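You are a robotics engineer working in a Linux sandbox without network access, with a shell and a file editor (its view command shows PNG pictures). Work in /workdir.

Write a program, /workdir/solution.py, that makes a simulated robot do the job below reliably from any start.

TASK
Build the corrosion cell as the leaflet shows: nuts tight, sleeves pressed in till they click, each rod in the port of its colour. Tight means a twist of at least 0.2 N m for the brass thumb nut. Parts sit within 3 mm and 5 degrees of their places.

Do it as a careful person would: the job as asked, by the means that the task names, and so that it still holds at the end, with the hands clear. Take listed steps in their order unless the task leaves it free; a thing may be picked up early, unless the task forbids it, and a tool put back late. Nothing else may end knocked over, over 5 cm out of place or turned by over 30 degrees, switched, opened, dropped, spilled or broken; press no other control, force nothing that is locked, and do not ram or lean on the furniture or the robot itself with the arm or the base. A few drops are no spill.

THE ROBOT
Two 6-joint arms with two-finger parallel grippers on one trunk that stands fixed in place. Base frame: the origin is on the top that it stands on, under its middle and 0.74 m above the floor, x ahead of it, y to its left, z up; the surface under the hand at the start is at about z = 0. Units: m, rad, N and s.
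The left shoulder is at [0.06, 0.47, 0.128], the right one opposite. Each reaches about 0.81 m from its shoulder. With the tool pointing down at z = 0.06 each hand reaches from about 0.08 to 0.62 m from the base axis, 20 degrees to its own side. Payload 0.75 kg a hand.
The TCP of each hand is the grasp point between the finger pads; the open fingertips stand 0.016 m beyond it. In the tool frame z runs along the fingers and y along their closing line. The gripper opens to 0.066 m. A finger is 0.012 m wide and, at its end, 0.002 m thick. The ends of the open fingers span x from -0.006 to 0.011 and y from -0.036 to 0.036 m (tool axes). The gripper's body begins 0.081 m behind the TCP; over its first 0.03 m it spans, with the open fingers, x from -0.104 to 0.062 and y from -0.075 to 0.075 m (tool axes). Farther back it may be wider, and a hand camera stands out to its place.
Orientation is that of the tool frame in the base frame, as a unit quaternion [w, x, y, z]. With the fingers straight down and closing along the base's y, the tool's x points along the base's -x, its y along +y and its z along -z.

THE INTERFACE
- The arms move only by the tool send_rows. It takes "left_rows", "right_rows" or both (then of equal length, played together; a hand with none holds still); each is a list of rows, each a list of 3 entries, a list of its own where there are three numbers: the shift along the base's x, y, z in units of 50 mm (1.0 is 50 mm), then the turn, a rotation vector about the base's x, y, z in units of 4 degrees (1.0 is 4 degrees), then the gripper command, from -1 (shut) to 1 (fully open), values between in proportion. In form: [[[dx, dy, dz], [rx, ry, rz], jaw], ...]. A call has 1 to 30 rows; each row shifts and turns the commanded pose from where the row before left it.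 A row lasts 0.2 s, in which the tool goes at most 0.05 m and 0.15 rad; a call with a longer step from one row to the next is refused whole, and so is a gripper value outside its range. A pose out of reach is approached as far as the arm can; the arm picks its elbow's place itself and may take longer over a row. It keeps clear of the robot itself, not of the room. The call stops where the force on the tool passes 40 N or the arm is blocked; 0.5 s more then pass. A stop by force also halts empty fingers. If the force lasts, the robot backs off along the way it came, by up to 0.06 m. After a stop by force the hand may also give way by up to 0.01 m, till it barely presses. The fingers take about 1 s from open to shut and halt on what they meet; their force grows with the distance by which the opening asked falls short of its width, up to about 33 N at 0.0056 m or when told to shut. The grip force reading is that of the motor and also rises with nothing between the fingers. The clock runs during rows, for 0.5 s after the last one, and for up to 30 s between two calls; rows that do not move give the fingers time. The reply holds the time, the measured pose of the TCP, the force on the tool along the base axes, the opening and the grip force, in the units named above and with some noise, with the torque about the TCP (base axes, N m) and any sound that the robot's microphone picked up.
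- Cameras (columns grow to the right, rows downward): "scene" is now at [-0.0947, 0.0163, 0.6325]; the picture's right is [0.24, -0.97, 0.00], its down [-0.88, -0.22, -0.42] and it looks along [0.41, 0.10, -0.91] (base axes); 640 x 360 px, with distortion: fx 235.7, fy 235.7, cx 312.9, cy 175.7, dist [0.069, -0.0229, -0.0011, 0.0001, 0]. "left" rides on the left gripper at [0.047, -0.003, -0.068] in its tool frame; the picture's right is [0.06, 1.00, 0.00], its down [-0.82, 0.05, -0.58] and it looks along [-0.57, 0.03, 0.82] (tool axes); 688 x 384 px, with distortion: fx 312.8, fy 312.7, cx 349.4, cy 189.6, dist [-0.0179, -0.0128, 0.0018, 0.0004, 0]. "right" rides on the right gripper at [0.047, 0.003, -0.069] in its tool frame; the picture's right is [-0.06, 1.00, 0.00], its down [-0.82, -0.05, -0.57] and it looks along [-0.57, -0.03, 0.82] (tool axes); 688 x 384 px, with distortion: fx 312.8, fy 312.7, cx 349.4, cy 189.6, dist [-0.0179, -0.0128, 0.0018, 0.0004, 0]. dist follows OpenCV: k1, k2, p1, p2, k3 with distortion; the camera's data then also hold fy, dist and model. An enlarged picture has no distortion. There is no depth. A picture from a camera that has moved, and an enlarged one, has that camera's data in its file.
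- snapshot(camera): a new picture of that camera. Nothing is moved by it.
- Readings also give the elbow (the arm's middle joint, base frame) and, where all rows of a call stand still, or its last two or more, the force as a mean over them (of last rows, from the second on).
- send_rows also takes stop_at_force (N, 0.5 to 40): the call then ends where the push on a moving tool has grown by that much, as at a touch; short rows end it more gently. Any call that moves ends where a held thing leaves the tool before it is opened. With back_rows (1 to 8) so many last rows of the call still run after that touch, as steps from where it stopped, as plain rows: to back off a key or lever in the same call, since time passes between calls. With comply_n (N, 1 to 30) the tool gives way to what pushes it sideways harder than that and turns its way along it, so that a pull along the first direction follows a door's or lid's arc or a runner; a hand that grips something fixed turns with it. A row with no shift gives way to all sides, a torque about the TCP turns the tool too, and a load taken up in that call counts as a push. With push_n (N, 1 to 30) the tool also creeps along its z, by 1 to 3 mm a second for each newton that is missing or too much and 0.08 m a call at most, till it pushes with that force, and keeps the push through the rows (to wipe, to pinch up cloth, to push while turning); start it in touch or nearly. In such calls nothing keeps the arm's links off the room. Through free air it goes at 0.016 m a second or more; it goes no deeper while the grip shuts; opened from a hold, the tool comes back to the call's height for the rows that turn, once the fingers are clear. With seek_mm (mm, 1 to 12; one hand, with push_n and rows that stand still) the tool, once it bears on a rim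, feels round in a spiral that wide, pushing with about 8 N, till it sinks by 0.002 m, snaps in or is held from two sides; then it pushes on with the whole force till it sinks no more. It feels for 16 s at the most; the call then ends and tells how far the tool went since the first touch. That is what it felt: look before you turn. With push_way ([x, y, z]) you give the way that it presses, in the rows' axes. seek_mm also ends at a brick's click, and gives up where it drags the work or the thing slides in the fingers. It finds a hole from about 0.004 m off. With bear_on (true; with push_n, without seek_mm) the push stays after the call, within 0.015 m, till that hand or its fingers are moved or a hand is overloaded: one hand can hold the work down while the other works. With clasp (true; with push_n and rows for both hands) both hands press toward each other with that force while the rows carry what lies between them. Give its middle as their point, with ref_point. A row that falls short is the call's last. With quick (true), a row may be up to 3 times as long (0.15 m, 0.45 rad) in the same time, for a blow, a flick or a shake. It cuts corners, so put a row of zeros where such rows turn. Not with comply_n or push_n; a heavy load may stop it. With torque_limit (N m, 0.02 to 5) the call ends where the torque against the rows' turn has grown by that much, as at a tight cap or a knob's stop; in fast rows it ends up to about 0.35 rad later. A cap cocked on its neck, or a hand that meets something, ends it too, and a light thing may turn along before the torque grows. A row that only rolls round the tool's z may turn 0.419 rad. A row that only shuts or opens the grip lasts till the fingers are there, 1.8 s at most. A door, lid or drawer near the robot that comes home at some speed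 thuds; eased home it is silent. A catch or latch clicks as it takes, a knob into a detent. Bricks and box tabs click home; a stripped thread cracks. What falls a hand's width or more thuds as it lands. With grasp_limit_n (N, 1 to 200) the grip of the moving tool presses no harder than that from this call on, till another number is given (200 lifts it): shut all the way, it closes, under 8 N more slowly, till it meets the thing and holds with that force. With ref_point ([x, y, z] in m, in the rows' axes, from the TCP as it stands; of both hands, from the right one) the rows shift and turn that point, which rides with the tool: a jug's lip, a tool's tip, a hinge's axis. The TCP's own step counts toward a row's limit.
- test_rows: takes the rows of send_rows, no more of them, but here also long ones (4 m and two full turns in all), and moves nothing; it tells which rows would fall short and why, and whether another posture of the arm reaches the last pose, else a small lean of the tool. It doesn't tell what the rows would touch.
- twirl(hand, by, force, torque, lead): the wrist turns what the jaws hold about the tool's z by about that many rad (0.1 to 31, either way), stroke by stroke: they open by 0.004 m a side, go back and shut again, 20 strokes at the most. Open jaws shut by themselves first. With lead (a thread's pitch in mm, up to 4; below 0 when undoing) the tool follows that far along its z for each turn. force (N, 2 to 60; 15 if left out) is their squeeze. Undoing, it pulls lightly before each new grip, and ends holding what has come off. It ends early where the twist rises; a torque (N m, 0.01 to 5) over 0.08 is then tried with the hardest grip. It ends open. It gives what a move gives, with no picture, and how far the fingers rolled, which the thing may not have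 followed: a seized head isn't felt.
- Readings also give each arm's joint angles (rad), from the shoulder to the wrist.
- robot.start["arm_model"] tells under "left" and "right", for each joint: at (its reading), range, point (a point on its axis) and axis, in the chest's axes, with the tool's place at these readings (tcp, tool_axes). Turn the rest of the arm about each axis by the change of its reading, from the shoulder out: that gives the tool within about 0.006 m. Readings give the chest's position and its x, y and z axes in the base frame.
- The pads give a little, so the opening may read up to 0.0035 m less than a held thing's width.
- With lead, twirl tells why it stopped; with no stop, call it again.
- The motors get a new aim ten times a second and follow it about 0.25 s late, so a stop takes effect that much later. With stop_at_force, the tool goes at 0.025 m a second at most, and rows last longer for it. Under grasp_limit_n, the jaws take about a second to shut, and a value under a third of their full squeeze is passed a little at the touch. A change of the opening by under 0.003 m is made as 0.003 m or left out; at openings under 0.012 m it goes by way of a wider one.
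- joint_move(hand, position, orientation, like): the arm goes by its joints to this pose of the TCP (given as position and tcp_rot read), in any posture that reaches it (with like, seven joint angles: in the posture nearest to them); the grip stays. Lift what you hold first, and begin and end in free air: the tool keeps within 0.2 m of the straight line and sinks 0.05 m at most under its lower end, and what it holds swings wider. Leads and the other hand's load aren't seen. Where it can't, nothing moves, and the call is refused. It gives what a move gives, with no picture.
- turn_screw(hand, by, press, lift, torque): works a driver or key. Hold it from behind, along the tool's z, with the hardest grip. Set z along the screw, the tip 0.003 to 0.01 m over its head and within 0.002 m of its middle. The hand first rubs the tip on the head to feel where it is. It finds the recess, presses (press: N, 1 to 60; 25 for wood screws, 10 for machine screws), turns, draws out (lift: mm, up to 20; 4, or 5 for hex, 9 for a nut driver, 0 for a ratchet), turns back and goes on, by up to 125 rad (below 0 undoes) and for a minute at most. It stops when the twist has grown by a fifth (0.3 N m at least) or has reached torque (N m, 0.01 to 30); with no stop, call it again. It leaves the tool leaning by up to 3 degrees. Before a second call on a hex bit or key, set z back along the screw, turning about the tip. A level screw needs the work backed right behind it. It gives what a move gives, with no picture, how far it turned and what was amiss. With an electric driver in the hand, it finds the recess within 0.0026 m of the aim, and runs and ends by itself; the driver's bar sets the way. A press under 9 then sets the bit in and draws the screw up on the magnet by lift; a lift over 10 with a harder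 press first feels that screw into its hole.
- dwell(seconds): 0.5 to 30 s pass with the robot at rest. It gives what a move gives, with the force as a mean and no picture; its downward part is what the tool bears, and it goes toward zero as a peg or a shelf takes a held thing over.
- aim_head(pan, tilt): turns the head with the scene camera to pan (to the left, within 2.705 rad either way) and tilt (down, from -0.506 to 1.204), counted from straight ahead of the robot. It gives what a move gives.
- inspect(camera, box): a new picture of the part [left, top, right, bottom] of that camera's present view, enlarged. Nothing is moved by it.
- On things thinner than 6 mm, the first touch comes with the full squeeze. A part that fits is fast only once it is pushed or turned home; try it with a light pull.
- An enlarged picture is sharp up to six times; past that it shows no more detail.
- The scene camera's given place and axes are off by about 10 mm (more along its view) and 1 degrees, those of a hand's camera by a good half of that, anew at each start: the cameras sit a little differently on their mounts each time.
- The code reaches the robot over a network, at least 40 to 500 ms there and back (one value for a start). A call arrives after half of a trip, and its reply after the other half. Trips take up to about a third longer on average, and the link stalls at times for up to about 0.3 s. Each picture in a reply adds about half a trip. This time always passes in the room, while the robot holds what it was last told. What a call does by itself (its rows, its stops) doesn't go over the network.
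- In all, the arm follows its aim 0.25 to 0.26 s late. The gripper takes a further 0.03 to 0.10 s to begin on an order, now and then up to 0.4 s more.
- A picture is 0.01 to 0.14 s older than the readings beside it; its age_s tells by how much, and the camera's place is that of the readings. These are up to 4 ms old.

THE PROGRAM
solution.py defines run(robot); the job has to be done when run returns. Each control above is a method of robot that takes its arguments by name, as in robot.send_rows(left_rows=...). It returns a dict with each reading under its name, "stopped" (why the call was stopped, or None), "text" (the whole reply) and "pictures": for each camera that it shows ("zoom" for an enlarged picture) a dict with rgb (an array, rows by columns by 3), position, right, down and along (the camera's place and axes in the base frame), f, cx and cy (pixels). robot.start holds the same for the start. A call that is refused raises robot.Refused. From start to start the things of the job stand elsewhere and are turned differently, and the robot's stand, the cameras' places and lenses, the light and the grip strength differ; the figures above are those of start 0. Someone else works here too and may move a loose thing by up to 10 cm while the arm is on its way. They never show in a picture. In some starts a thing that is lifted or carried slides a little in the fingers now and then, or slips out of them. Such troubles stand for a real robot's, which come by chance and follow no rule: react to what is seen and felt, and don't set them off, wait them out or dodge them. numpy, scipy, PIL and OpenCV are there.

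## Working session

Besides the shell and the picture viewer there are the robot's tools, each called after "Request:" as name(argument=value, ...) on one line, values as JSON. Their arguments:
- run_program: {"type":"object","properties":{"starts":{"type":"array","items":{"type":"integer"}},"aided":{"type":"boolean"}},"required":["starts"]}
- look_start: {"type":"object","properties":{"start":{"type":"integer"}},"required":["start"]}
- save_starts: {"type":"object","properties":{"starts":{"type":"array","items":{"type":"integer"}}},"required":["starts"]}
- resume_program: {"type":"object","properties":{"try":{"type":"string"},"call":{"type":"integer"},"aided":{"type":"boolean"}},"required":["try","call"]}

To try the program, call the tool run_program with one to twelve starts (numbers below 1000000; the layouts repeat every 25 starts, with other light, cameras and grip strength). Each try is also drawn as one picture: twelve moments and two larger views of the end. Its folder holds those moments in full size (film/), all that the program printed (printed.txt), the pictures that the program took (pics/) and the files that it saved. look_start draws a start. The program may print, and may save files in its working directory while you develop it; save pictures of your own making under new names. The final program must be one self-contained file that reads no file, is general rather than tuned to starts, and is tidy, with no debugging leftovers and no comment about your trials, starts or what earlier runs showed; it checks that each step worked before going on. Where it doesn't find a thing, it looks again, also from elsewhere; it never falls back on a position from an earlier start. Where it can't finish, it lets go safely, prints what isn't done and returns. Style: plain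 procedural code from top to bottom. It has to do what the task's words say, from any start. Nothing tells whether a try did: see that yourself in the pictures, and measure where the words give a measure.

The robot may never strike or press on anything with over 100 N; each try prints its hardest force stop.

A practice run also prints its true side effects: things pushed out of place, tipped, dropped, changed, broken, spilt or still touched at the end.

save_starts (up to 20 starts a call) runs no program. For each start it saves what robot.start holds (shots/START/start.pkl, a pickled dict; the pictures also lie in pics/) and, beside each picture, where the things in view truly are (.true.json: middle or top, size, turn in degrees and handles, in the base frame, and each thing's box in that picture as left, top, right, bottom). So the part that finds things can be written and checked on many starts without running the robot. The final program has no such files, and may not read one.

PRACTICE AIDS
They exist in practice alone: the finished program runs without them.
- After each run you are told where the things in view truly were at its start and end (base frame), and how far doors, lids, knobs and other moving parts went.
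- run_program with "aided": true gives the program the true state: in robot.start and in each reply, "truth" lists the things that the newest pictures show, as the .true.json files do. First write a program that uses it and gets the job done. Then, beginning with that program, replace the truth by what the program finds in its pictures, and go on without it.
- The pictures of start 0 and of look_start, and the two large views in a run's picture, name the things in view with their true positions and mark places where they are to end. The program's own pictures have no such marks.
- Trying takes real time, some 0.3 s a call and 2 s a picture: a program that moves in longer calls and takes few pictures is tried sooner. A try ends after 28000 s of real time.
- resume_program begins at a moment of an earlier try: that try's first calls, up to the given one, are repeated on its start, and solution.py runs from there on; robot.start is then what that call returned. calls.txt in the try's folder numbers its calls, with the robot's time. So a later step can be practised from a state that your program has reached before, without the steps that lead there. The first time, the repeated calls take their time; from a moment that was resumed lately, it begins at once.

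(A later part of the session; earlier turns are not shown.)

```bash
cd /workdir; cat src/d_motion.py src/e_look.py
```

```text
# ---------------------------------------------------------------- moving

ENCODER_STEP = 2 * math.pi / 4096
DITHER = (1.6, -1.4, 1.2, -1.0, 0.8, -0.5, 0.0)
SHOULDER_JOINT = np.eye(6)[1]
STIFFNESS = np.array([43, 240, 210, 10, 30, 9])     # of the joints, in N m/rad
SMALL_PARTS = 0.018         # a route keeps above this height, for parts that have not been seen


class Trouble(Exception):
    """A step did not work out as planned."""


def new_arm(robot, side, things, sounds):
    arm = {"robot": robot, "side": side, "things": things, "sounds": sounds, "opening": FULL_OPENING, "load": None,
           "grip": None, "base": np.eye(4), "offsets": np.zeros(6), "mount": CAMERA_MOUNT[side], "parked": False,
           "fingers": CAMERA_MOUNT[side], "sightings": [], "bias": np.zeros(6), "drift": np.zeros(3)}
    take_reply(arm, robot.start)
    lose_command(arm)
    return arm


def listen(arm, reply):
    for line in reply["text"].splitlines():
        if "heard" in line:
            arm["sounds"] += re.findall(r"snap|click|pop", line)
    return reply


def clicks(arm):
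    """How many push fits have been heard to click home and not to pop out again."""
    return len(arm["sounds"]) - 2 * arm["sounds"].count("pop")


def take_reply(arm, reply):
    side = arm["side"]
    q = np.array(reply[side + "_joint angles"])[[0, 1, 3, 4, 5, 6]]
    arm["q"] = np.round(q / ENCODER_STEP) * ENCODER_STEP * ((-1, 1, 1, -1, 1, -1) if side == "left" else 1)
    arm["width"] = reply[side + "_gripper_width"]
    arm["force"] = np.array(reply[side + "_ft_force"])
    arm["reply"] = reply
    return listen(arm, reply)


def hand_at(arm, q=None):
    """Where the hand truly is at these joint readings (the latest, if none are given)."""
    return arm["base"] @ forward(arm["side"], (arm["q"] if q is None else q) + arm["offsets"])


def camera_at(arm, q=None):
    return hand_at(arm, q) @ arm["mount"]


def joints_for(arm, T):
    """The joint readings that put the hand at T; None if the arm cannot take them."""
    q = backward(arm["side"], inverse(arm["base"]) @ T)
    if q is None or (q < JOINT_LOW).any() or (q > JOINT_HIGH).any():
        return None
    rail = apply(T, RAIL) - SHOULDER[arm["side"]]
    if ((np.hypot(rail[:, 0], rail[:, 1]) < KEEP_OUT) & (rail[:, 2] < 0.05)).any():
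        return None
    return q - arm["offsets"]


def need_joints(arm, T):
    q = joints_for(arm, T)
    if q is None:
        raise Trouble("a pose is out of the %s arm's reach" % arm["side"])
    return q


def strain(q):
    """How awkward a posture is: nearly stretched, twisted or close to a joint's end."""
    return (6 * max(0, 0.8 - q[2]) ** 2 + 25 * max(0, 0.56 - q[2]) + 0.3 * q[3] ** 2 + 0.02 * q[5] ** 2
            + 8 * max(0, abs(q[5]) - 2.8) + 8 * max(0, q[4] - 2.05) + 3 * max(0, 0.6 - q[4])
            + 6 * max(0, q[2] - 2.65) + 4 * max(0, -1.3 - q[1]))


def leverage(q):
    """The lever, in m, with which the arm's weight bears on its shoulder."""
    return (rot_y(q[1]) @ UPPER_ARM)[0] + 0.62 * FOREARM * math.sin(q[1] + q[2])


def friction(q):
    """How far each joint trails its command, in rad."""
    return np.array([2.5, 3.3 + 35 * abs(leverage(q)), 8, 3.3, 4.5, 2]) * 0.001


def command_for(arm, q):
    """The pose to command so that the sagging joints come to rest at q."""
    return forward(arm["side"], q - arm["bias"] - np.array([0, 68 * leverage(q) - 2, 6, 0, 2.5, 0]) * 0.001)


def lose_command(arm):
    """After a stop the arm holds about the pose that it stood in, but its command is not known exactly."""
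    arm["aim"], arm["command"], arm["sure"] = arm["q"].copy(), command_for(arm, arm["q"]), False


def regain_command(arm):
    """Sets the commanded pose outright, in free air."""
    side, arm["bias"] = arm["side"], np.zeros(6)
    T = command_for(arm, arm["aim"])
    x, y, z, w = Rotation.from_matrix(T[:3, :3]).as_quat().tolist()
    try:
        reply = arm["robot"].joint_move(hand=side, position=T[:3, 3].tolist(), orientation=[w, x, y, z],
                                        like=list(arm["reply"][side + "_joint angles"]))
        arm["sure"] = not take_reply(arm, reply)["stopped"]
    except arm["robot"].Refused:
        pass
    arm["command"] = T


def rows_between(poses, opening):
    """Rows that lead through these poses."""
    rows, jaw = [], float(np.clip(2 * opening / FULL_OPENING - 1, -1, 1))
    for A, B in zip(poses, poses[1:]):
        shift, turn = B[:3, 3] - A[:3, 3], rot_log(B[:3, :3] @ A[:3, :3].T)
        rolls = length(shift) < 1e-9 and length(np.cross(turn, A[:3, 2])) < 1e-9
        n = max(1, math.ceil(max(length(shift) / 0.048, length(turn) / (0.41 if rolls else 0.145))))
        rows += [[np.round(shift / n / 0.05, 7).tolist(), np.round(turn / n / (4 * DEG), 7).tolist(), jaw]] * n
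    return rows


def play(arm, path, **options):
    """Runs the joints through a path, a row for each step. Returns why it stopped, or None."""
    commands = [arm["command"]] + [command_for(arm, q) for q in path]
    rows, arm["parked"] = rows_between(commands, arm["opening"]), False
    for i in range(0, len(rows), 30):
        reply = take_reply(arm, arm["robot"].send_rows(**{arm["side"] + "_rows": rows[i:i + 30]}, **options))
        if reply["stopped"] or "push_n" in options or "out of reach" in reply["text"]:
            lose_command(arm)
            return reply["stopped"]
    arm["aim"], arm["command"] = np.array(path[-1]), commands[-1]
    return None


def play_freely(arm, path):
    stopped = play(arm, path)
    if stopped:
        raise Trouble("the %s arm was stopped on its way: %s" % (arm["side"], stopped))


def set_opening(arm, opening, **options):
    arm["opening"] = opening
    return play(arm, [arm["aim"]], **options)


def shut(arm, force=200):
    set_opening(arm, 0.0, grasp_limit_n=force)


def roll(arm, to, step=0.4, **options):
    """Turns the last joint alone."""
    start = arm["aim"][5]
    angles = np.linspace(start, to, 1 + math.ceil(abs(to - start) / step + 1e-6))
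    return play(arm, [np.r_[arm["aim"][:5], a] for a in angles], **options)


def learn_sag(arm, gain):
    """Takes over a share of the gap between the joints' readings and what the command should give."""
    gap = gain * (arm["q"] - arm["aim"])
    arm["aim"], arm["bias"] = arm["aim"] + gap, arm["bias"] + gap


def against_friction(start, path):
    """The path with each joint led by its friction while it moves, and centred again at the end."""
    steps = np.diff(np.vstack([start] + list(path)), axis=0)
    lead = friction(path[-1]) * np.tanh(steps * len(path) / 0.002)
    return list(np.array(path) + lead) + [path[-1] + lead[-1], path[-1]]


def straight_path(arm, A, B, step):
    shift, turn = B[:3, 3] - A[:3, 3], rot_log(B[:3, :3] @ A[:3, :3].T)
    n = max(1, math.ceil(max(length(shift) / step, length(turn) / (step * 5))))
    return [need_joints(arm, pose(A[:3, 3] + shift * t, rot_exp(turn * t) @ A[:3, :3]))
            for t in np.arange(1, n + 1) / n]


def glide(arm, T, step=0.012):
    """Moves the hand straight to T."""
    play_freely(arm, against_friction(arm["aim"], straight_path(arm, hand_at(arm, arm["aim"]), T, step)))


def lift(arm, height):
    """Raises the hand from where it stands: straight while the arm reaches, and the rest at the shoulder."""
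    T = hand_at(arm)
    straight = next(h for h in np.linspace(height, 0, 9) if h == 0 or joints_for(arm, raised(T, h)) is not None)
    if straight > 0:
        glide(arm, raised(T, straight), 0.01)
    if straight < height:
        play_freely(arm, [arm["aim"] - SHOULDER_JOINT * (height - straight) * t for t in (0.7, 1.4, 2.1)])


def settle(arm, T, level=1.0 * MM, height=1.5 * MM, tries=4):
    """Corrects the hand till it reads as being at T."""
    for attempt in range(tries):
        error = hand_at(arm)[:3, 3] - T[:3, 3]
        if length(error[:2]) < level and abs(error[2]) < height:
            return
        learn_sag(arm, 0.9 if attempt == 0 else 0.6)
        glide(arm, T)


def balls_of(arm):
    balls = hand_points(max(arm["opening"], arm["width"]))
    return balls if arm["load"] is None else np.vstack([balls, load_points(arm["load"]["kind"], arm["grip"])])


def ways_up(arm, q, gap):
    """Ever longer chains of postures that rise from q: straight where that is clear, else aslant or at the shoulder."""
    chains = [[q]]
    for height in (0.04, 0.04, 0.05, 0.06, 0.07):
        last = chains[-1][-1]
        sideways = [(0, 0)] + [polar(0.4 * height, a) for a in np.arange(6) * math.pi / 3]
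        ups = [joints_for(arm, shifted(hand_at(arm, last), (x, y, height))) for x, y in sideways]
        ups = [up for up in ups if up is not None and up[2] > 0.45 and abs(up - last).max() < 0.8]
        ups.append(last + (0, -0.12, 0, 0, min(0.1, max(0, 2.12 - last[4])), 0))
        rooms = [min(0.025, gap(up), 0.006 + gap((last + up) / 2), 0.009 + gap((3 * last + up) / 4)) for up in ups]
        chains.append(chains[-1] + [next(up for up, room in zip(ups, rooms) if room > max(rooms) - 0.003)])
    return chains


def route(arm, goal):
    """Joint waypoints to the goal that keep clear of everything, by way of raised poses where needed."""
    side, start, balls = arm["side"], arm["aim"], balls_of(arm)
    tubes, boxes = obstacles(arm["things"], [arm["load"]])
    around = np.vstack([tubes, (0, 0, -1, SMALL_PARTS, 9, -1)]), boxes
    gap = lambda q: clearance(side, q, hand_at(arm, q), balls, around)
    ends = [(hand_at(arm, q)[:3, 3], min(gap(q), 0.015) - 0.002) for q in (start, goal)]

    @functools.cache
    def is_clear(a, b, margin):
        a, b = np.array(a), np.array(b)
        n = 2 + int(length((b - a) * (0.6, 0.6, 0.45, 0.2, 0.22, 0.11)) / 0.012)
        for t in sorted(np.arange(1, n + 1) / n, key=lambda t: (t * 7.3) % 1):
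            q = a + (b - a) * t
            p = hand_at(arm, q)[:3, 3]
            if gap(q) < min([margin] + [g + 0.15 * max(0, length(p - e) - 0.02) for e, g in ends]):
                return False
        return True

    ups, downs = ways_up(arm, start, gap), ways_up(arm, goal, gap)
    for across, rising in ((0.022, 0.022), (0.022, 0.008), (0.022, 0.0), (0.01, 0.0), (0.003, -0.003)):
        for i, j in sorted(np.ndindex(6, 6), key=lambda ij: (sum(ij), abs(ij[0] - ij[1]))):
            way = ups[i] + downs[j][::-1]
            legs = [(tuple(a), tuple(b)) for a, b in zip(way, way[1:])]
            if is_clear(*legs.pop(i), across) and all(is_clear(*leg, rising) for leg in legs):
                note('route',across,rising,(i,j,[round(gap(q)*1e3) for q in way])) if rising<0.02 else 0
                return way
    raise Trouble("the %s arm finds no clear way" % side)


def travel_joints(arm, goal):
    """Goes to a posture by a clear route, easing in and out."""
    way = np.array(route(arm, goal))
    marks = [0.0]
    for a, b in zip(way, way[1:]):
        A, B = forward(arm["side"], a), forward(arm["side"], b)
        marks.append(marks[-1] + max(1e-6, length(B[:3, 3] - A[:3, 3]) / 0.04, abs(b - a).max() / 0.14))
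    n = math.ceil(marks[-1] * (1.0 if arm["load"] is None else 1.3)) + 3
    pace = np.minimum(1.0, np.minimum(np.arange(1, n + 1), np.arange(n, 0, -1)) / 3)
    at = np.cumsum(pace) / pace.sum() * marks[-1]
    path = np.stack([np.interp(at, marks, way[:, j]) for j in range(6)], 1)
    shake = [goal + (friction(goal) + 0.0015) * a for a in DITHER[2:]]
    if arm["sure"]:
        play_freely(arm, list(path[:-1]) + shake)
    else:
        play_freely(arm, path)
        regain_command(arm)
        play_freely(arm, shake)
    learn_sag(arm, 0.8)


def travel(arm, T):
    park(arm["other"])
    travel_joints(arm, need_joints(arm, T))


def park(arm):
    """Lifts the arm out of the other's way and of the scene camera's view."""
    if not arm["parked"]:
        travel_joints(arm, np.array([0.55 if arm["side"] == "left" else -0.55, -0.35, 1.5, 0.0, 1.75, 0.0]))
        arm["parked"] = True


# ---------------------------------------------------------------- the hand cameras

UPRIGHT = 0.004                 # how far, in rad, a standing part may seem to lean to a calibrated camera
LOOK = np.array([-0.31, 0.0, 0.951])    # the line of sight, in the tool's axes, that stays clear of the fingers


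def finger_mask(view, hand, opening):
    mask = np.zeros(view["size"][::-1], np.uint8)
    for s in (1, -1):
        corners = [(x * MM, s * (y * MM + opening / 2), (16 - h) * MM) for h in (0, 20, 40, 58)
                   for x in finger_section(h)[:2] for y in finger_section(h)[2:]]
        pixels = np.clip(project(view, apply(hand, corners)), -4000, 4000)
        cv2.fillConvexPoly(mask, cv2.convexHull(pixels.astype(np.int32)), 1)
    return cv2.dilate(mask, np.ones((3, 3), np.uint8), iterations=2 + int(view["f"][0] / 300))


def zoom_box(view, points, least):
    """The box of a camera's whole picture that holds these points, at least `least` pixels wide."""
    pixels = np.clip(project(view, points), 0, view["size"])
    shape = view["size"] / view["size"][0]
    span = min(view["size"][0], max(least, *((np.ptp(pixels, axis=0) + 16) / shape))) * shape
    corner = np.clip((pixels.min(0) + pixels.max(0) - span) / 2, 0, view["size"] - span)
    return [int(v) for v in (*corner, *(corner + span))]


def look(arm, points=None):
    """A calibrated view from the hand's camera, enlarged on these points if some are given."""
    side, robot = arm["side"], arm["robot"]
    box = None
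    if points is not None:
        box = zoom_box(make_view(robot.start["pictures"][side], camera_at(arm)), points, 120)
    if box is None or box[2] - box[0] > 600:
        picture = listen(arm, robot.snapshot(camera=side))["pictures"][side]
    else:
        picture = listen(arm, robot.inspect(camera=side, box=box))["pictures"]["zoom"]
    q = backward(side, given_pose(picture) @ inverse(CAMERA_MOUNT[side]))
    if q is not None and abs(q - arm["q"]).max() < 0.03:
        arm["q"] = q
    view = make_view(picture, camera_at(arm))
    view["q"] = arm["q"]
    view["hidden"] = finger_mask(view, hand_at(arm), arm["width"])
    return view


def extent(kind, T, margin=0.0):
    """The corners of a box round a part."""
    r, top = MODELS[kind]["radius"] + margin, MODELS[kind]["top"]
    return apply(T, [polar(r, a) + (z,) for a in np.arange(8) * math.pi / 4 for z in (0, top)])


def finger_edges(opening):
    t = np.linspace(0.08, 0.95, 16)[:, None]
    lines = [(edge + (0, opening / 2, 0)) * (1, s, 1) for s in (1, -1) for edge in FINGER_EDGES]
    return (np.vstack([a + (b - a) * t for a, b in lines]),
            np.vstack([np.tile((b - a) / length(b - a), (len(t), 1)) for a, b in lines]))


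def calibrate_fingers(arm):
    """Finds the fingers in the hand's own camera, which sits differently on its mount each time."""
    side, views = arm["side"], []
    for opening in (0.02, FULL_OPENING):
        set_opening(arm, opening)
        picture = arm["robot"].inspect(camera=side, box=[170, 90, 530, 290])["pictures"]["zoom"]
        views.append(dict(make_view(picture, CAMERA_MOUNT[side]), edges=finger_edges(arm["width"])))
    guesses = [pose(CAMERA_MOUNT[side][:3, :3] @ (u, v, 0)) for u in (0, -0.007, 0.007) for v in (0, -0.007, 0.007)]
    T, share, _ = max((fit_edges(views, lambda T, view: view["edges"], guess, [0.007] * 3 + [0.012] * 3, 0.006, 12)
                       for guess in guesses), key=lambda fit: fit[1])
    if share < 0.6:
        return False
    arm["mount"] = arm["fingers"] = inverse(T) @ CAMERA_MOUNT[side]
    return True


def robust_fit(misfit, x, priors):
    """Gauss-Newton steps on residuals in units of their spread; large ones, but for the priors, count less."""
    for _ in range(3):
        r = misfit(x)
        J = np.stack([(misfit(x + 1e-5 * e) - r) / 1e-5 for e in np.eye(len(x))], 1)
        w = np.ones(len(r))
        for _ in range(5):
            step = np.linalg.lstsq(J * w[:, None], -r * w, rcond=None)[0]
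            w[priors:] = (1 + ((r + J @ step)[priors:] / 2.5) ** 2) ** -0.5
        x = x + step
    return x


def calibrate_arm(arm):
    """Fits the joints' offsets and the camera's mount to all sightings of large parts so far."""
    side, sightings = arm["side"], arm["sightings"]
    marks = {s["mark"]: inverse(arm["base"]) @ camera_at(arm, s["q"]) @ s["seen"] for s in sightings}
    spread = np.array([0.001, 0.006, 0.008, 0.04, 0.04, 0.04, 0.002, 0.001, 0.003, 0.005, 0.008, 0.005])

    def unpack(x):
        places = {mark: upright(T[0, 3] + d[0], T[1, 3] + d[1], 0, yaw_of(T) + d[2])
                  for (mark, T), d in zip(marks.items(), x[12:].reshape(-1, 3))}
        return x[:6], nudged(np.eye(4), x[6:12]) @ arm["fingers"], places

    def misfit(x):
        offsets, mount, places = unpack(x)
        return np.concatenate([x[:12] / spread] + [
            s["weight"] @ difference(s["seen"], inverse(forward(side, s["q"] + offsets) @ mount)
                                     @ raised(places[s["mark"]], s["z"])) for s in sightings])

    x = np.r_[arm["offsets"], difference(np.eye(4), arm["mount"] @ inverse(arm["fingers"])), np.zeros(3 * len(marks))]
    arm["offsets"], arm["mount"], places = unpack(robust_fit(misfit, x, 12))
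    return {mark: arm["base"] @ T for mark, T in places.items()}


def add_sighting(arm, view, T, covariance, mark, z=0.0):
    floor = np.diag([0.2 * MM] * 3 + [0.001] * 3) ** 2
    arm["sightings"].append({"q": view["q"], "seen": inverse(view["camera"]) @ T, "mark": mark, "z": z,
                             "weight": np.linalg.inv(np.linalg.cholesky(covariance + floor))})
    return calibrate_arm(arm)[mark]


def viewpoint(arm, target, distance, heading=0.0, pitch=0.0, margin=0.02):
    """A clear pose that has the camera look at a point, with about this heading (from the arm's own) and pitch."""
    side, balls, around = arm["side"], balls_of(arm), obstacles(arm["things"], [arm["load"]])
    wishes = [(abs(turn) + 2.5 * abs(lean) + 12 * far, turn, lean, far)
              for turn in np.arange(-9, 9) * 20 * DEG for lean in np.arange(-3, 5) * 10 * DEG for far in (0, 0.04, 0.09)]
    best = None
    for cost, turn, lean, far in sorted(wishes):
        if best is not None and cost >= best[0]:
            break
        R = tool_axes(bearing(side, target) + heading + turn, pitch + lean)
        T = pose(target - R @ (LOOK * (distance + far) + CAMERA_MOUNT[side][:3, 3]), R)
        q = joints_for(arm, T)
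        if q is not None and (best is None or cost + strain(q) < best[0]):
            if clearance(side, q, T, balls, around) > margin:
                best = (cost + strain(q), T)
    if best is None:
        raise Trouble("the %s arm finds no place to look from" % side)
    return best[1]


def screens(things, part):
    """The things near a part that may hide some of it."""
    return [(MODELS[t["kind"]]["solids"], t["pose"]) for t in things
            if t is not part and t["kind"] in MODELS and t["pose"] is not None and apart(t["pose"], part["pose"]) < 0.2]
```

```bash
cd /workdir; cat src/f_find.py src/h_survey.py
```

```text
# ---------------------------------------------------------------- finding the parts in a view

BENCH = (-0.04, 0.68, -0.62, 0.64)      # the part of the bench within the arms' reach: least and most x and y
CELL = 2 * MM                           # the pixel of a map of the bench
SURE = {"jar": 0.45, "nut": 0.5}       # the share of a model's edges that has to be met, where it is not 0.7

# Hue and its spread in degrees, least and most saturation, least and most value.
COLOURS = {
    "bench": (139, 9, 0.14, 0.3, 0.5, 1.3), "glass": (140, 22, 0.09, 0.42, 0.45, 1.3),
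    "steel": (185, 29, 0.06, 0.3, 0.4, 1.15), "white": (0, 180, 0, 0.135, 0.95, 9), "black": (0, 180, 0, 0.14, 0, 0.62),
    "brass": (48, 22, 0.13, 1, 0.25, 9), "orange": (15, 8, 0.45, 1, 0.5, 9), "red": (3, 9, 0.5, 1, 0.35, 9),
    "yellow": (50, 9, 0.6, 1, 0.5, 9), "green": (131, 14, 0.45, 1, 0.3, 9), "blue": (216, 14, 0.4, 1, 0.3, 9),
    "purple": (268, 20, 0.28, 1, 0.3, 9)}

# How a part looks from above: the colours that it may show, and in mm at which height and between which radii.
SPOTS = {"stand": (["steel"], 14, 0, 77), "gasket": (["orange"], 8, 43, 57), "lid": (["white"], 10, 48, 78),
         "nut": (["brass", "white"], 10, 5, 13), "sleeve": (["black"], 14, 0, 10)}


def painted(view, colour):
    """Which pixels have a colour, with the light set such that the green bench looks as usual."""
    if "hsv" not in view:
        few = view["rgb"][::4, ::4].reshape(-1, 3)
        green = few[(few[:, 1] > 1.08 * few[:, 0]) & (few[:, 1] > few[:, 2]) & (few[:, 1] > 45)]
        bench = np.median(green, axis=0) if len(green) > 200 else np.array([150.0, 185.0, 160.0])
        view["hsv"] = cv2.cvtColor((view["rgb"] / bench * (0.81, 1.0, 0.87)).astype(np.float32), cv2.COLOR_RGB2HSV)
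    hue, spread, s0, s1, v0, v1 = COLOURS[colour]
    h, s, v = cv2.split(view["hsv"])
    return ((abs((h - hue + 180) % 360 - 180) <= spread) & (s >= s0) & (s <= s1) & (v >= v0) & (v <= v1)).astype(np.float32)


def bench_map(view, layer, z):
    """A layer of the picture laid out on the level plane at height z; zero where that is out of sight."""
    x, y = np.meshgrid(np.arange(*BENCH[:2], CELL), np.arange(*BENCH[2:], CELL))
    pixels = project(view, np.dstack([x, y, np.full(x.shape, z)]))
    return sample(layer, pixels) * in_sight(view, pixels)


def map_place(score):
    row, column = np.unravel_index(score.argmax(), score.shape)
    return np.array([BENCH[0] + column * CELL, BENCH[2] + row * CELL])


def kernel_axes(reach, yaw=0.0):
    ticks = np.arange(-int(reach / CELL), int(reach / CELL) + 1) * CELL
    x, y = np.meshgrid(ticks, ticks)
    return x * math.cos(yaw) + y * math.sin(yaw), y * math.cos(yaw) - x * math.sin(yaw)


def mean_under(layer, kernel):
    kernel = kernel.astype(np.float32) / np.count_nonzero(kernel)
    return cv2.filter2D(layer, -1, kernel, borderType=cv2.BORDER_CONSTANT)


def colour_score(view, kind, foot):
    """A map of how well a part's colour fills its shape and not the ring round it."""
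    colours, z, hole, radius = SPOTS[kind]
    r = np.hypot(*kernel_axes((1.3 * radius + 10) * MM)) / MM
    body, ring = (r >= hole) & (r <= radius), (r > 1.15 * radius + 4) & (r <= 1.3 * radius + 10)
    seen = bench_map(view, np.ones(view["size"][::-1], np.float32), foot + z * MM)
    layers = [bench_map(view, painted(view, colour), foot + z * MM) for colour in colours]
    return np.max([mean_under(layer, body) / np.maximum(mean_under(seen, body), 0.6)
                   - mean_under(layer, ring) / np.maximum(mean_under(seen, ring), 0.3) for layer in layers], axis=0)


def glass_score(view):
    """A map of how clearly the bench darkens inside the two rims of a jar."""
    x, y = kernel_axes(0.056)
    rim = (abs(np.hypot(x, y) - 0.05) < 0.0025) / 0.05
    shade, score = np.log(cv2.GaussianBlur(view["rgb"][..., 0], (0, 0), 1) + 10), 0
    for z in (0.001, 0.081):
        level = cv2.GaussianBlur(bench_map(view, shade, z), (0, 0), 0.8)
        dx, dy = (cv2.Sobel(level, cv2.CV_32F, *d) / 8 for d in ((1, 0), (0, 1)))
        weight = cv2.erode(bench_map(view, painted(view, "glass"), z), np.ones((5, 5))) / np.hypot(np.hypot(dx, dy), 0.012)
        score = score + (mean_under(dx * weight, x * rim) + mean_under(dy * weight, y * rim)) / 2
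    return score


def spots(view, kind, count, foot):
    """The places where a part of this kind may stand, the clearest first."""
    score, places = glass_score(view) if kind == "jar" else colour_score(view, kind, foot), []
    while len(places) < count and score.max() > 0.2:
        places.append(map_place(score))
        row, column = np.unravel_index(score.argmax(), score.shape)
        cv2.circle(score, (int(column), int(row)), int(1.3 * MODELS[kind]["radius"] / CELL), 0, -1)
    return places


def likely_turns(view, kind, T):
    """How a keyed part may be turned: the lid by the colours of its ports, the stand by its studs."""
    turns = np.arange(120) * 3 * DEG
    poses = [T @ upright(0, 0, 0, turn) for turn in turns]
    if kind == "lid":
        ring = np.array([polar(11, a) + (0,) for a in np.arange(8) * math.pi / 4])
        scores = sum(sample(painted(view, colour), project(view, [apply(P, (port + ring) * MM) for P in poses])).sum(1)
                     for colour, port in PORTS[1:])
        return [turns[np.convolve(np.tile(scores, 3), np.hanning(7), "same")[120:240].argmax()]]
    studs = dict(MODELS[kind], rims=MODELS[kind]["rims"][2:])
    scores = np.array([edge_scores(view, studs, P, np.zeros((1, 3)), 1.5)[0] for P in poses])
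    best = turns[scores.argmax()]
    return [best + a * DEG for a in (0, 110, 125, -110, -125)]


def fit_part(view, kind, guess, radius, lean, others=()):
    """Fits a standing part within a radius of a guess, however it is turned. Returns pose, share and covariance."""
    model, keyed = MODELS[kind], kind in KEYED
    doubt = [0.004, 0.004, 0.3 * lean, lean, lean, 0.05 if keyed else 0]
    plain = dict(model, rims=model["rims"][:2], flanks=[]) if keyed else model
    fit = search_model(view, plain, guess, radius, doubt, others)[0]
    if not keyed:
        return fit
    fits = [fit_model([view], model, fit[0] @ upright(0, 0, 0, turn), doubt, 0.004, others)
            for turn in likely_turns(view, kind, fit[0])]
    return max(fits, key=lambda fit: fit[1])


def find_parts(view, kind, count, things, foot=0.0):
    """Poses of up to so many parts of one kind that stand where nothing is known to be."""
    model, found = MODELS[kind], []
    taken = [(t["pose"], MODELS[t["kind"]]["radius"]) for t in things if t["kind"] in MODELS and t["pose"] is not None]
    for place in spots(view, kind, count + (14 if model["radius"] < 0.02 else 3), foot):
        guess = upright(*place, foot)
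        T, share, _ = fit_part(view, kind, guess, 0.006 + 0.25 * model["radius"], 0.025, screens(things, {"pose": guess}))
        note('  spot',kind,place*1e3,fmt(T),'%.2f'%share)
        middle = on_plane(view, project(view, apply(T, (0, 0, model["middle"]))), foot + model["middle"])[0]
        T = upright(*middle[:2], foot, yaw_of(T))
        if share > SURE.get(kind, 0.7) and all(apart(T, P) > 0.75 * (model["radius"] + radius) for P, radius in taken):
            found.append(T)
            taken.append((T, model["radius"]))
        if len(found) == count:
            break
    return found


def best_placing(score_of, yaws, least):
    scores = [(score.max(), map_place(score), yaw) for yaw in yaws for score in [score_of(yaw)]]
    best, place, yaw = max(scores, key=lambda entry: entry[0])
    note('  placing',place*1e3,yaw/DEG,'%.2f'%best)
    return upright(*place, 0, yaw) if best > least else None


def find_leaflet(view):
    """The middle of the leaflet's lower edge; its x points behind the leaflet."""
    paper, bench = (bench_map(view, painted(view, colour), 0.0) for colour in ("white", "bench"))

    def score_of(yaw):
        x, y = kernel_axes(0.26, yaw)
        sheet = (x > 0) & (x < 0.03) & (abs(y) < 0.215)
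        return mean_under(paper - bench, sheet) - mean_under(paper, (abs(x) < 0.03) & (abs(y) < 0.255) & ~sheet)

    return best_placing(score_of, np.arange(-15, 16) * 2 * DEG, 0.15)


def cap_map(view, colour):
    """Where a rod with a cap of this colour seems to stand in the rack."""
    layer = bench_map(view, painted(view, colour), HANDLING[rod_kind(colour)]["height"] + 0.005)
    return mean_under(layer, np.hypot(*kernel_axes(0.01)) < 0.009)


def find_rack(view):
    """The rack's pose, from its dark body and the row of caps above it."""
    caps = np.max([cap_map(view, colour) for colour in {colour for colour, _ in PORTS}], axis=0)
    dark = bench_map(view, painted(view, "black"), 0.04)

    def score_of(yaw):
        x, y = kernel_axes(0.17, yaw)
        slots = np.min([np.hypot(x, y - slot) for slot in RACK_SLOTS], axis=0) < 0.004
        body, ends = (abs(x) < 0.02) & (abs(y) < 0.138), (abs(x) < 0.02) & (abs(abs(y) - 0.155) < 0.01)
        return mean_under(caps, slots) + mean_under(dark, body) - 0.5 * mean_under(dark, ends)

    return best_placing(score_of, np.arange(-45, 45) * 2 * DEG, 0.7)


def find_rods(view, rack, rods):
    """Gives those of the rods whose colour shows above a slot of the rack their pose."""
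    places = apply(rack, [(0, slot, 0.042 - RACK_DEPTH) for slot in RACK_SLOTS])
    cells = ((places[:, :2] - (BENCH[0], BENCH[2])) / CELL)[None]
    match = np.array([sample(cv2.dilate(cap_map(view, rod["colour"]), np.ones((9, 9))), cells)[0] for rod in rods])
    note('  rods',match.max(1))
    for i, j in zip(*linear_sum_assignment(-match)):
        if match[i, j] > 0.3:
            rods[i]["pose"] = pose(places[j])


def tube_points(tubes):
    return [[np.add((x, y), polar(radius + MM, a)).tolist() + [z] for a in np.arange(16) * math.pi / 8 for z in (z0, z1)]
            for x, y, z0, z1, radius, _ in tubes]


def hiding(view, things):
    """The view with the robot's feet and these things blanked out, but for what shows through the jar."""
    shapes = tube_points(ROBOT_FEET)
    for thing in things:
        T, kind = thing["pose"], thing["kind"]
        if T is None or kind == "jar":
            continue
        if kind == "leaflet":
            shapes.append(apply(T, [(x, y, z) for x, z in ((0, 0), (0.17, 0.27)) for y in (-0.22, 0.22)]))
        elif kind == "rack":
            shapes.append(apply(T, lattice(-0.021, 0.021, -0.14, 0.14, 0, 0.043, 1)))
        else:
            shapes += [apply(T, points) for points in tube_points(MODELS[kind]["tubes"])]
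    hidden = np.zeros(view["size"][::-1], np.uint8) if view["hidden"] is None else view["hidden"].copy()
    for points in shapes:
        pixels = project(view, points)
        pixels = np.clip(pixels[pixels[:, 0] > -1e4], -4000, 6000)
        if len(pixels) > 2:
            cv2.fillConvexPoly(hidden, cv2.convexHull(pixels.astype(np.int32)), 1)
    return dict(view, hidden=hidden)


def take_stock(things, view, whole=True):
    """Looks in a view, of the whole bench or of a part of it, for the things that have no pose; the large ones first."""
    leaflet, rack, mark = the(things, "leaflet"), the(things, "rack"), cell_mark(things)
    if leaflet["pose"] is None:
        leaflet["pose"] = find_leaflet(view)
    for kind in ("lid", "cell", "gasket", "rod", "jar", "nut", "sleeve"):
        lost = [thing for thing in ([mark] if kind == "cell" else loose(things, kind)) if thing["pose"] is None]
        if lost and kind == "rod":
            before_leaflet = hiding(view, [thing for thing in things if thing["kind"] in ("stand", "lid")])
            found = find_rack(before_leaflet) if whole or rack["pose"] is None else None
            rack["pose"] = rack["pose"] if found is None else found
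            if rack["pose"] is not None:
                find_rods(before_leaflet, rack["pose"], loose(things, "rod"))
        elif lost:
            foot = mark["seat"][2, 3] if kind == "cell" else 0.0
            for thing, T in zip(lost, find_parts(hiding(view, things), lost[0]["kind"], len(lost), things, foot)):
                set_pose(things, thing, T)
# ---------------------------------------------------------------- looking round

# Heading and pitch of the views from which an arm is calibrated.
CALIBRATION_VIEWS = [(0, 0), (1.7, 0.1), (0, 0.4), (-1.7, -0.15), (-2.6, -0.3)]


def reach_of(arm, T):
    return length((T[:3, 3] - SHOULDER[arm["side"]])[:2])


def scene_view(job):
    """The whole bench as the scene camera sees it, with the arms out of the way."""
    robot = job["robot"]
    for arm in job["arms"]:
        park(arm)
    picture = robot.snapshot(camera="scene")["pictures"]["scene"]
    whole = make_view(picture, given_pose(picture) @ job["eye"])
    xs, ys = np.linspace(*BENCH[:2], 4), np.linspace(*BENCH[2:], 4)
    boxes = [zoom_box(whole, [(x, y, 0) for x in xs[i:i + 2] for y in ys[j:j + 2]], 107) for i, j in np.ndindex(3, 3)]
    view = mosaic([robot.inspect(camera="scene", box=box)["pictures"]["zoom"] for box in boxes], whole["camera"])
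    note('scene view',dbg(view,'scene'))
    return view


def lookouts(things):
    """Points of the bench to search by hand: those behind the rack and the cell first."""
    rack, stand = the(things, "rack")["pose"], the(things, "stand")["pose"]
    points = [] if rack is None else [apply(rack, (0.09, y, 0)) for y in (0.06, -0.12)]
    points += [] if stand is None else [stand[:3, 3] * (1, 1, 0) + d for d in ((0.11, 0, 0), (0.05, -0.12, 0))]
    return points + [np.array([x, y, 0]) for y in (-0.45, -0.18, 0.15, 0.42) for x in (0.18, 0.36, 0.54)]


def find(job, wanted):
    """Looks for those of the wanted things that are lost: with the scene camera, then from place to place by hand."""
    things = job["things"]
    lost = lambda: [thing["name"] for thing in wanted if thing["pose"] is None]
    if lost():
        take_stock(things, scene_view(job))
    for point in lookouts(things):
        if not lost():
            return
        note('searching',lost(),point)
        arm = min(job["arms"], key=lambda arm: reach_of(arm, pose(point)))
        try:
            place = viewpoint(arm, point, 0.3, margin=0.04)
        except Trouble:
            continue
        arm["opening"] = FULL_OPENING
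        travel(arm, place)
        view = look(arm)
        note('search view',dbg(view,'search'))
        take_stock(things, view, whole=False)
    if lost():
        raise Trouble("not to be found: " + ", ".join(lost()))


def sight(arm, part, heading, pitch):
    """Looks at a large part from one more side, and calibrates the arm by all that it has seen."""
    kind, model = part["kind"], MODELS[part["kind"]]
    middle = apply(part["pose"], (0, 0, 0.6 * model["middle"]))
    travel(arm, viewpoint(arm, middle, 0.24 if kind == "lid" else 0.29, heading, pitch, 0.025))
    if not arm["sightings"] and not calibrate_fingers(arm):
        raise Trouble("the %s camera does not see its fingers" % arm["side"])
    T, share, _ = fit_part(look(arm), kind, part["pose"], 0.09, 0.04)
    if share > 0.4:
        view = look(arm, extent(kind, T, 0.008))
        T, share, covariance = fit_model([view], model, T, [0.01, 0.01, 0.008, 0.05, 0.05, 0.08], 0.003)
        note('sight',arm['side'],dbg(view,'cal_'+kind,(kind,T),T=T),fmt(T),'%.2f'%share,'was',fmt(part['pose']),tru(kind,T))
    if share < 0.6:
        set_pose(arm["things"], part, None)
        raise Trouble("the %s is not where it was" % kind)
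    set_pose(arm["things"], part, add_sighting(arm, view, T, covariance, kind))


def calibrate(job, arm):
    """Calibrates an arm on the nearer of stand and lid. The second arm takes over the first one's frame."""
    things = job["things"]
    stand, lid = the(things, "stand"), the(things, "lid")
    find(job, [thing for thing in things if thing["kind"] not in ("nut", "sleeve")])
    near = min(stand, lid, key=lambda part: reach_of(arm, part["pose"]) + 0.1 * (part is lid))
    known = stand["pose"] if arm["other"]["sightings"] else None
    arm["sightings"] = []
    for part, views in ((near, CALIBRATION_VIEWS), (stand, CALIBRATION_VIEWS[:2] if near is lid else [])):
        for heading, pitch in views:
            sight(arm, part, heading, pitch)
    if known is not None:
        arm["base"] = known @ inverse(stand["pose"]) @ arm["base"]
    places = calibrate_arm(arm)
    misses = [length((camera_at(arm, s["q"]) @ s["seen"] - places[s["mark"]])[:3, 3]) for s in arm["sightings"]]
    note('calibrated',arm['side'],np.array(misses)*1e3,'offsets',arm['offsets']*1e3,'base',fmt(arm['base']))
    if max(misses) > 0.003 or apart(arm["base"], np.eye(4)) > 0.07:
        for other in job["arms"]:
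            other["sightings"], other["base"] = [], np.eye(4)
        raise Trouble("the %s arm's views do not agree" % arm["side"])
    for kind, T in places.items():
        set_pose(things, the(things, kind), T)


def range_scene_camera(job):
    """Finds how far the scene camera is off along its view, by the size of the large round parts, and takes stock."""
    job["eye"] = np.eye(4)
    view = scene_view(job)

    def score(eye):
        moved, total = dict(view, camera=view["camera"] @ eye), 0.0
        for kind in ("stand", "gasket", "lid"):
            plain = dict(MODELS[kind], rims=MODELS[kind]["rims"][:2], flanks=[])
            fits = [search_model(moved, plain, upright(*place), 0.02, [0.004] * 3 + [0.025, 0.025, 0])[0]
                    for place in spots(moved, kind, 2, 0.0)]
            total += max([share - abs(T[2, 3]) / 0.05 for T, share, _ in fits], default=0.0)
        return total

    job["eye"] = max((pose((0, 0, 0.015 * k)) for k in sorted(range(-4, 5), key=abs)), key=score)
    note('range',job['eye'][2,3])
    take_stock(job["things"], dict(view, camera=view["camera"] @ job["eye"]))


def calibrate_scene_camera(job):
    """Sets the scene camera right by the stand and the lid, and finds everything else again."""
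    things, view = job["things"], scene_view(job)
    points, pixels = [], []
    for kind in KEYED:
        T, share, _ = fit_part(view, kind, the(things, kind)["pose"], 0.09, 0.04)
        if share < 0.6:
            set_pose(things, the(things, kind), None)
            raise Trouble("the %s is not where it was" % kind)
        edge = outline(MODELS[kind], T, view)[0][::20]
        points.append(apply(the(things, kind)["pose"], edge))
        pixels.append(project(view, apply(T, edge)))

    def misfit(x):
        error = project(dict(view, camera=nudged(view["camera"], x)), np.vstack(points)) - np.vstack(pixels)
        return np.r_[x / 0.015, error.ravel() / 1.5]

    x = robust_fit(misfit, robust_fit(misfit, np.zeros(6), 6), 6)
    job["eye"] = nudged(job["eye"], x)
    note('eye',x*1e3,'misfit %.2f'%(1.5*abs(misfit(x)[6:]).max()))
    for thing in things:
        thing["doubt"], thing["pose"] = 0.0, thing["pose"] if thing["kind"] in KEYED else None
    take_stock(things, dict(view, camera=nudged(view["camera"], x)))
    note('stock',*['\n   %s %s %s'%(t['name'],t['pose'] is not None and fmt(t['pose']),t['pose'] is not None and tru(t['kind'],t['pose'])) for t in things])


def calibrate_all(job):
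    """Calibrates both arms and the scene camera."""
    for arm in job["arms"]:
        arm["sightings"], arm["base"] = [], np.eye(4)
    range_scene_camera(job)
    for arm in job["arms"]:
        calibrate(job, arm)
    calibrate_scene_camera(job)
```

```bash
cd /workdir; cat src/g_handle.py
```

```text
# ---------------------------------------------------------------- measuring a part

def shows_colour(view, rod, T):
    """Whether the cap of a rod at T has the colour that it should have."""
    z = HANDLING[rod["kind"]]["height"]
    pixels = project(view, apply(T, lattice(-0.003, 0.003, -0.003, 0.003, z - 0.014, z + 0.002, 0.003)))
    hue, saturation, _ = cv2.cvtColor(sample(view["rgb"], pixels[None]), cv2.COLOR_RGB2HSV)[0].T
    right = (abs((hue - COLOURS[rod["colour"]][0] + 180) % 360 - 180) < 24) & (saturation > 0.18)
    return right.sum() >= 0.3 * in_sight(view, pixels).sum()


def measure(arm, part, radius):
    """Finds a standing part within a radius of where it is thought to be. Returns its pose, or None."""
    kind = part["kind"]
    view = look(arm, extent(kind, part["pose"], radius))
    if arm["load"] is not None:
        arm["load"]["pose"] = hand_at(arm) @ arm["grip"]
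    lean = 0.02 if "rod" in kind else 0.01 if kind == "lid" else UPRIGHT
    others = screens(arm["things"], part) + ([([(0, 0, 0, RACK_DEPTH, 0.02)], part["pose"])] if "rod" in kind else [])
    doubt = [0.003, 0.003, 0.0015, lean, lean, 0.05 if kind in KEYED else 0]
    T, share, _ = search_model(view, MODELS[kind], part["pose"], radius, doubt, others)[0]
    note('measure',part['name'],dbg(view,kind,(kind,T),others=others,T=T,guess=part['pose']),fmt(T),'%.2f'%share,'was',fmt(part['pose']),tru(kind,T))
    if share < (0.3 if kind in SURE else 0.45) or "rod" in kind and not shows_colour(view, part, T):
        return None
    return T if "rod" in kind else upright(*T[:3, 3], yaw_of(T))


def locate(arm, part, radius):
    """Measures a part anew; one that is not there counts as lost."""
    set_pose(arm["things"], part, measure(arm, part, radius))
    if part["pose"] is None:
        raise Trouble("the %s is not where it was" % part["name"])


def see_load(arm):
    """Measures how the held part sits in the fingers."""
    kind = arm["load"]["kind"]
    view = look(arm, extent(kind, hand_at(arm) @ arm["grip"], 0.008))
    hand, model = hand_at(arm), MODELS[kind]
    pinch = hand @ pose((0, 0, 0.008))
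    part = inverse(pinch) @ hand @ arm["grip"]

    def edges_of(T, view):
        points, tangents, _ = outline(model, T @ part, view)
        return apply(part, points), tangents @ part[:3, :3].T

    def fit(slide, swing, lean):
        doubt = [0.002, 0.001, 0.002, 0.4 * lean, lean, 0.03 if model["radius"] > 0.02 else 0]
        T, share, _ = fit_edges([view], edges_of, pinch @ pose((0, 0, slide), rot_y(swing)), doubt, 0.003, model["faint"])
        return share - 0.3 * abs(swing), T

    fits = [fit(*start) for start in [(0, 0, 0.006), (0.003, 0, 0.006), (0, 0, 0.05), (0.003, 0, 0.05),
                                      (0, 0.04, 0.05), (0, -0.04, 0.05)]]
    if max(share for share, _ in fits) < 0.55:
        fits += [fit(0.006, 0, 0.02)] + [fit(0.001, 0.12 * k, 0.08) for k in (-3, -2, -1, 1, 2, 3)]
    share, T = max(fits, key=lambda entry: entry[0])
    note('load',kind,dbg(view,'load_'+kind,(kind,T@part),T=T@part,hand=hand,grip=arm['grip'],width=arm['width']),'%.2f'%share,difference(pinch,T)*[1e3,1e3,1e3,57.3,57.3,57.3],fmt(T@part),tru(kind,T@part))
    if share > (0.3 if kind in SURE else 0.4):
        arm["grip"] = inverse(hand) @ T @ part


# ---------------------------------------------------------------- choosing grips

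HOVER = 0.045       # how far from a part the hand stops to look at it
LOOSE = 0.007       # how far the fingers open to let go
HEADINGS = np.arange(36) * 10 * DEG


def grasp_pose(kind, T, heading, pitch, way=1):
    """The hand's pose on a part at T; for a ring, way tells which side of it is pinched."""
    grip, R = HANDLING[kind], tool_axes(heading, pitch)
    pinch = apply(T, (0, 0, grip["height"])) + way * grip["aside"] * R[:, 1]
    return pose(pinch - R @ (0 if kind == "nut" else 2 * MM, 0, TIP[2] - grip["depth"]), R)


def backed_off(T, distance):
    return shifted(T, -distance * T[:3, 2])


def pose_cost(arm, poses, opening, around, least=1.5 * MM):
    """How awkward or tight it is to move the hand between these poses; infinite if it cannot be done."""
    postures = [joints_for(arm, T) for T in poses]
    if any(q is None for q in postures) or np.ptp(postures, axis=0).max() > 1.2:
        return math.inf
    balls = hand_points(opening)
    gap = min(clearance(arm["side"], q, T, balls, around) for q, T in zip(postures, poses))
    return math.inf if gap < least else max(map(strain, postures)) + 0.01 / min(gap - least + 0.0025, 0.03)


def pick_cost(arm, kind, T, around):
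    grip = HANDLING[kind]
    return pose_cost(arm, [T, backed_off(T, HOVER), raised(T, grip["lift"])], grip["opening"], around)


def place_cost(arm, kind, T, around):
    grip = HANDLING[kind]
    return pose_cost(arm, [T, raised(T, grip["rise"])], grip["width"] + LOOSE, around, -0.5 * MM)


def plan_grasp(arms, part, seat):
    """The best arm, and heading, pitch and way, to take a part such that it can then be put on its seat."""
    kind, turn = part["kind"], yaw_of(seat) - yaw_of(part["pose"])
    around, liked = obstacles(arms[0]["things"], [part]), 15 * DEG if "rod" in kind else 0.0
    best = (math.inf, None, None)
    for pitch in sorted(np.arange(-4, 10) * 5 * DEG, key=lambda pitch: abs(pitch - liked - 0.01)):
        extra = 3 * abs(pitch - liked) + 12 * max(0, pitch - 20 * DEG)
        for arm in arms if extra + 0.6 < best[0] else ():
            for way in (1, -1) if HANDLING[kind]["aside"] else (1,):
                places = np.array([place_cost(arm, kind, grasp_pose(kind, seat, h + turn, pitch, way), around)
                                   for h in HEADINGS])
                for heading, place in zip(HEADINGS, places if kind in KEYED else [places.min()] * len(places)):
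                    if extra + place < best[0]:
                        T = grasp_pose(kind, part["pose"], heading, pitch, way)
                        tried = sum(side == arm["side"] and abs(wrap(h - heading)) < 0.5 for side, h in part["tried"])
                        cost = extra + place + pick_cost(arm, kind, T, around) + 0.7 * tried
                        best = (cost, arm, (heading, pitch, way)) if cost < best[0] else best
    return best


def turned_to_suit(arm, seat):
    """The seat, turned about its axis as suits the arm best unless the held part is keyed."""
    part, around = arm["load"], obstacles(arm["things"], [arm["load"]])
    turns = [upright(0, 0, 0, turn) for turn in np.arange(1 if part["kind"] in KEYED else 72) * 5 * DEG]
    costs = [place_cost(arm, part["kind"], seat @ turn @ inverse(arm["grip"]), around) for turn in turns]
    if min(costs) == math.inf:
        raise Trouble("the %s cannot be put in its place as it is held" % part["name"])
    return turns[int(np.argmin(costs))]


# ---------------------------------------------------------------- taking hold

def close_in(arm, T):
    """Brings the hand from its hover onto a pose."""
    glide(arm, backed_off(T, 0.025))
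    glide(arm, T, 0.008)
    settle(arm, T, 1.2 * MM, 1.2 * MM)
    note('closed in',fmt(inverse(T)@hand_at(arm)))
    if length((hand_at(arm) - T)[:3, 3]) > 0.004:
        raise Trouble("the %s hand does not get to its place" % arm["side"])


def grips(arm, kind):
    return -0.0045 < arm["width"] - HANDLING[kind]["width"] < 0.003 and arm["width"] > 0.0018


def pick(arm, part, how):
    kind, grip = part["kind"], HANDLING[part["kind"]]
    arm["opening"] = grip["opening"]
    part["tried"].append((arm["side"], how[0]))
    travel(arm, backed_off(grasp_pose(kind, part["pose"], *how), HOVER))
    locate(arm, part, 0.012)
    close_in(arm, grasp_pose(kind, part["pose"], *how))
    locate(arm, part, 0.003)
    shut(arm)
    note('closed',arm['width'],arm['reply'][arm['side']+'_grip_force'])
    if not grips(arm, kind):
        raise Trouble("the %s was missed" % part["name"])
    arm["load"], arm["grip"], part["home"] = part, inverse(hand_at(arm)) @ part["pose"], part["pose"]
    lift(arm, grip["lift"])
    learn_sag(arm, 1.0)
    if not grips(arm, kind):
        raise Trouble("the %s slipped out" % part["name"])
    see_load(arm)


# ---------------------------------------------------------------- putting down

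def foot_at(arm, q=None):
    """The place of the held part's foot, or of the empty hand."""
    return (hand_at(arm, q) @ (np.eye(4) if arm["load"] is None else arm["grip"]))[:3, 3]


def levers(arm, q):
    """How the held part's foot, or the empty hand, moves as each joint turns."""
    return np.array([foot_at(arm, q + 0.001 * joint) - foot_at(arm, q) for joint in np.eye(6)]) / 0.001


def dipped(arm, q, depth):
    """The posture q lowered at the shoulder alone, which moves things at its own height straight down."""
    return q + SHOULDER_JOINT * depth / length((foot_at(arm, q) - SHOULDER[arm["side"]])[:2])


def dip(arm, depth, step=0.003):
    """Lowers the hand at the shoulder alone."""
    start, n = arm["aim"].copy(), math.ceil(depth / step)
    start[1] = arm["q"][1]
    path = [dipped(arm, start, depth * t) for t in np.arange(n + 1) / n]
    play_freely(arm, [q + SHOULDER_JOINT * friction(start) for q in path + path[-1:]] + path[-1:])


def rub_in(arm, mouth, depth):
    """Presses lightly at the shoulder while waist and wrist circle, so that a part on the rim of its seat drops in."""
    start = arm["aim"].copy()
    start[1] = arm["q"][1]
    end, band = dipped(arm, start, depth), friction(start)
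    moves, miss = levers(arm, start)[[0, 4], :2], (foot_at(arm) - mouth[:3, 3])[:2]
    end[[0, 4]] -= np.linalg.lstsq(moves.T, miss * (1 - MM / max(length(miss), MM)), rcond=0.1)[0]
    radii = np.interp(np.arange(20), (0, 7, 13, 19), (1, 2.5, 2.5, 0)) * MM
    path = [end + (math.cos(a) * (band[0] + r / length(moves[0])), band[1], 0, 0,
                   math.sin(a) * (band[4] + r / max(length(moves[1]), 0.15)), 0)
            for a, r in zip(np.arange(20) * math.pi / 3, radii)]
    play_freely(arm, path + [end + SHOULDER_JOINT * band, end])


def come_down(arm, goal):
    """Shakes the joints to the middle of their friction just above a posture, and lowers the shoulder onto it."""
    band, above = friction(goal) + 0.0015, dipped(arm, goal, -0.004)
    play_freely(arm, [above + band * (a, -abs(a) - 0.5, a, a, a, a) for a in DITHER[2:]]
                + [goal + SHOULDER_JOINT * band] * 2 + [goal])


def line_up(arm, mouth):
    """Brings the held part to rest a little above the mouth of its seat, such that the shoulder can lower it in."""
    for attempt in range(8):
        come_down(arm, dipped(arm, need_joints(arm, mouth @ inverse(arm["grip"])), -0.005 if attempt else -0.008))
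        if attempt == 0:
            see_load(arm)
        else:
            look(arm)
        height = foot_at(arm)[2] - mouth[2, 3]
        miss = (foot_at(arm, dipped(arm, arm["q"], height)) - mouth[:3, 3])[:2]
        note('line_up',miss*1e3,'%.1f'%(height*1e3),(arm['q']-arm['aim'])*1e3)
        if length(miss) < (0.45 + 0.08 * attempt) * MM and height > 0.5 * MM:
            return
        learn_sag(arm, 0.8 if attempt == 0 else 0.4)


def sink(arm, T):
    """Lowers the hand straight toward T, against whatever it meets."""
    play_freely(arm, against_friction(arm["aim"], straight_path(arm, hand_at(arm, arm["aim"]), T, 0.005)))
    note('sink',(hand_at(arm)[:3,3]-T[:3,3])*1e3,arm['force'],arm['width'])


def enter(arm, mouth, depth):
    """Brings the held part this deep, and upright, into the mouth of its seat."""
    above = lambda: foot_at(arm)[2] - mouth[2, 3]
    leans = lambda: tilt_of(inverse(mouth) @ hand_at(arm) @ arm["grip"]) > 6 * DEG
    for _ in range(3):
        if above() < 0.002:
            lift(arm, 0.008 - above())
        glide(arm, raised(mouth, 0.012) @ inverse(arm["grip"]))
        line_up(arm, mouth)
        dip(arm, above() + depth + 0.001)
        note('dipped to %.1f of %.1f'%(above()*1e3,-depth*1e3),(foot_at(arm)-mouth[:3,3])*1e3,arm['force'])
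        for press in (0.006, 0.009):
            if -0.6 * depth < above() < 2.5 * MM and not leans():
                rub_in(arm, mouth, press)
                see_load(arm)
                note('rubbed to %.1f'%(above()*1e3),(foot_at(arm)-mouth[:3,3])*1e3,arm['force'])
        if above() < -0.55 * depth and not leans():
            return
    raise Trouble("the %s does not enter its seat" % arm["load"]["name"])


def lower(arm, seat, entry, rest):
    """Lowers the held part into a seat that it enters at one height and comes to rest in at another.

    A nut or a sleeve fits its seat closely and so shows how far the arm is off, which is allowed for from then on.
    """
    height = lambda: foot_at(arm)[2] - seat[2, 3]
    seat = shifted(seat, arm["drift"])
    enter(arm, raised(seat, entry), min(entry - rest, 0.01))
    if arm["load"]["kind"] in ("nut", "sleeve") and seat[2, 3] > 0.05:
        arm["drift"] = np.clip(arm["drift"] + 0.5 * (foot_at(arm) - seat[:3, 3]) * (1, 1, 0), -1.3 * MM, 1.3 * MM)
    for beyond in (0.002, 0.006, 0.011):
        if height() > rest + 1.2 * MM:
            sink(arm, raised(seat, rest - beyond) @ inverse(arm["grip"]))
    if height() > rest + 3.5 * MM:
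        see_load(arm)
    note('lowered to %.1f'%(height()*1e3),(foot_at(arm)-seat[:3,3])*1e3,'drift',arm['drift']*1e3)
    if height() > rest + 3.5 * MM:
        raise Trouble("the %s sticks above its seat" % arm["load"]["name"])


def let_go(arm):
    """Eases the push without pulling at the part, opens the fingers and rises."""
    part = arm["load"]
    part["pose"] = hand_at(arm) @ arm["grip"]
    play_freely(arm, [dipped(arm, arm["q"], 0.002)] * 2)
    set_opening(arm, HANDLING[part["kind"]]["width"] + LOOSE)
    arm["load"] = None
    lift(arm, 0.05)


def set_down(arm, place):
    """Stands the held part on the bench, or a rod in its slot of the rack."""
    part = arm["load"]
    place = upright(*place[:3, 3], yaw_of(place))
    travel(arm, raised(place, HANDLING[part["kind"]]["lift"]) @ inverse(arm["grip"]))
    lower(arm, place, RACK_DEPTH if "rod" in part["kind"] else 0.005, 0.0)
    let_go(arm)
    part["pose"] = place


def set_down_here(arm):
    """Lowers the held part onto whatever is under it, and lets go."""
    T = hand_at(arm, arm["aim"])
    play(arm, straight_path(arm, T, raised(T, -foot_at(arm)[2] - 0.003), 0.005), stop_at_force=6)
    let_go(arm)


def back_off(arm):
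    """Frees a hand after trouble: it puts back what it still holds, and rises."""
    part = arm["load"]
    if part is not None and not grips(arm, part["kind"]):
        part["pose"] = arm["load"] = None
    if arm["load"] is not None:
        lift(arm, HANDLING[part["kind"]]["rise"] if foot_at(arm)[2] < 0.13 else 0.02)
        see_load(arm)
        set_down(arm, part["home"])
    elif not arm["parked"]:
        set_opening(arm, min(FULL_OPENING, max(arm["opening"], arm["width"] + LOOSE)))
        lift(arm, 0.05)
```

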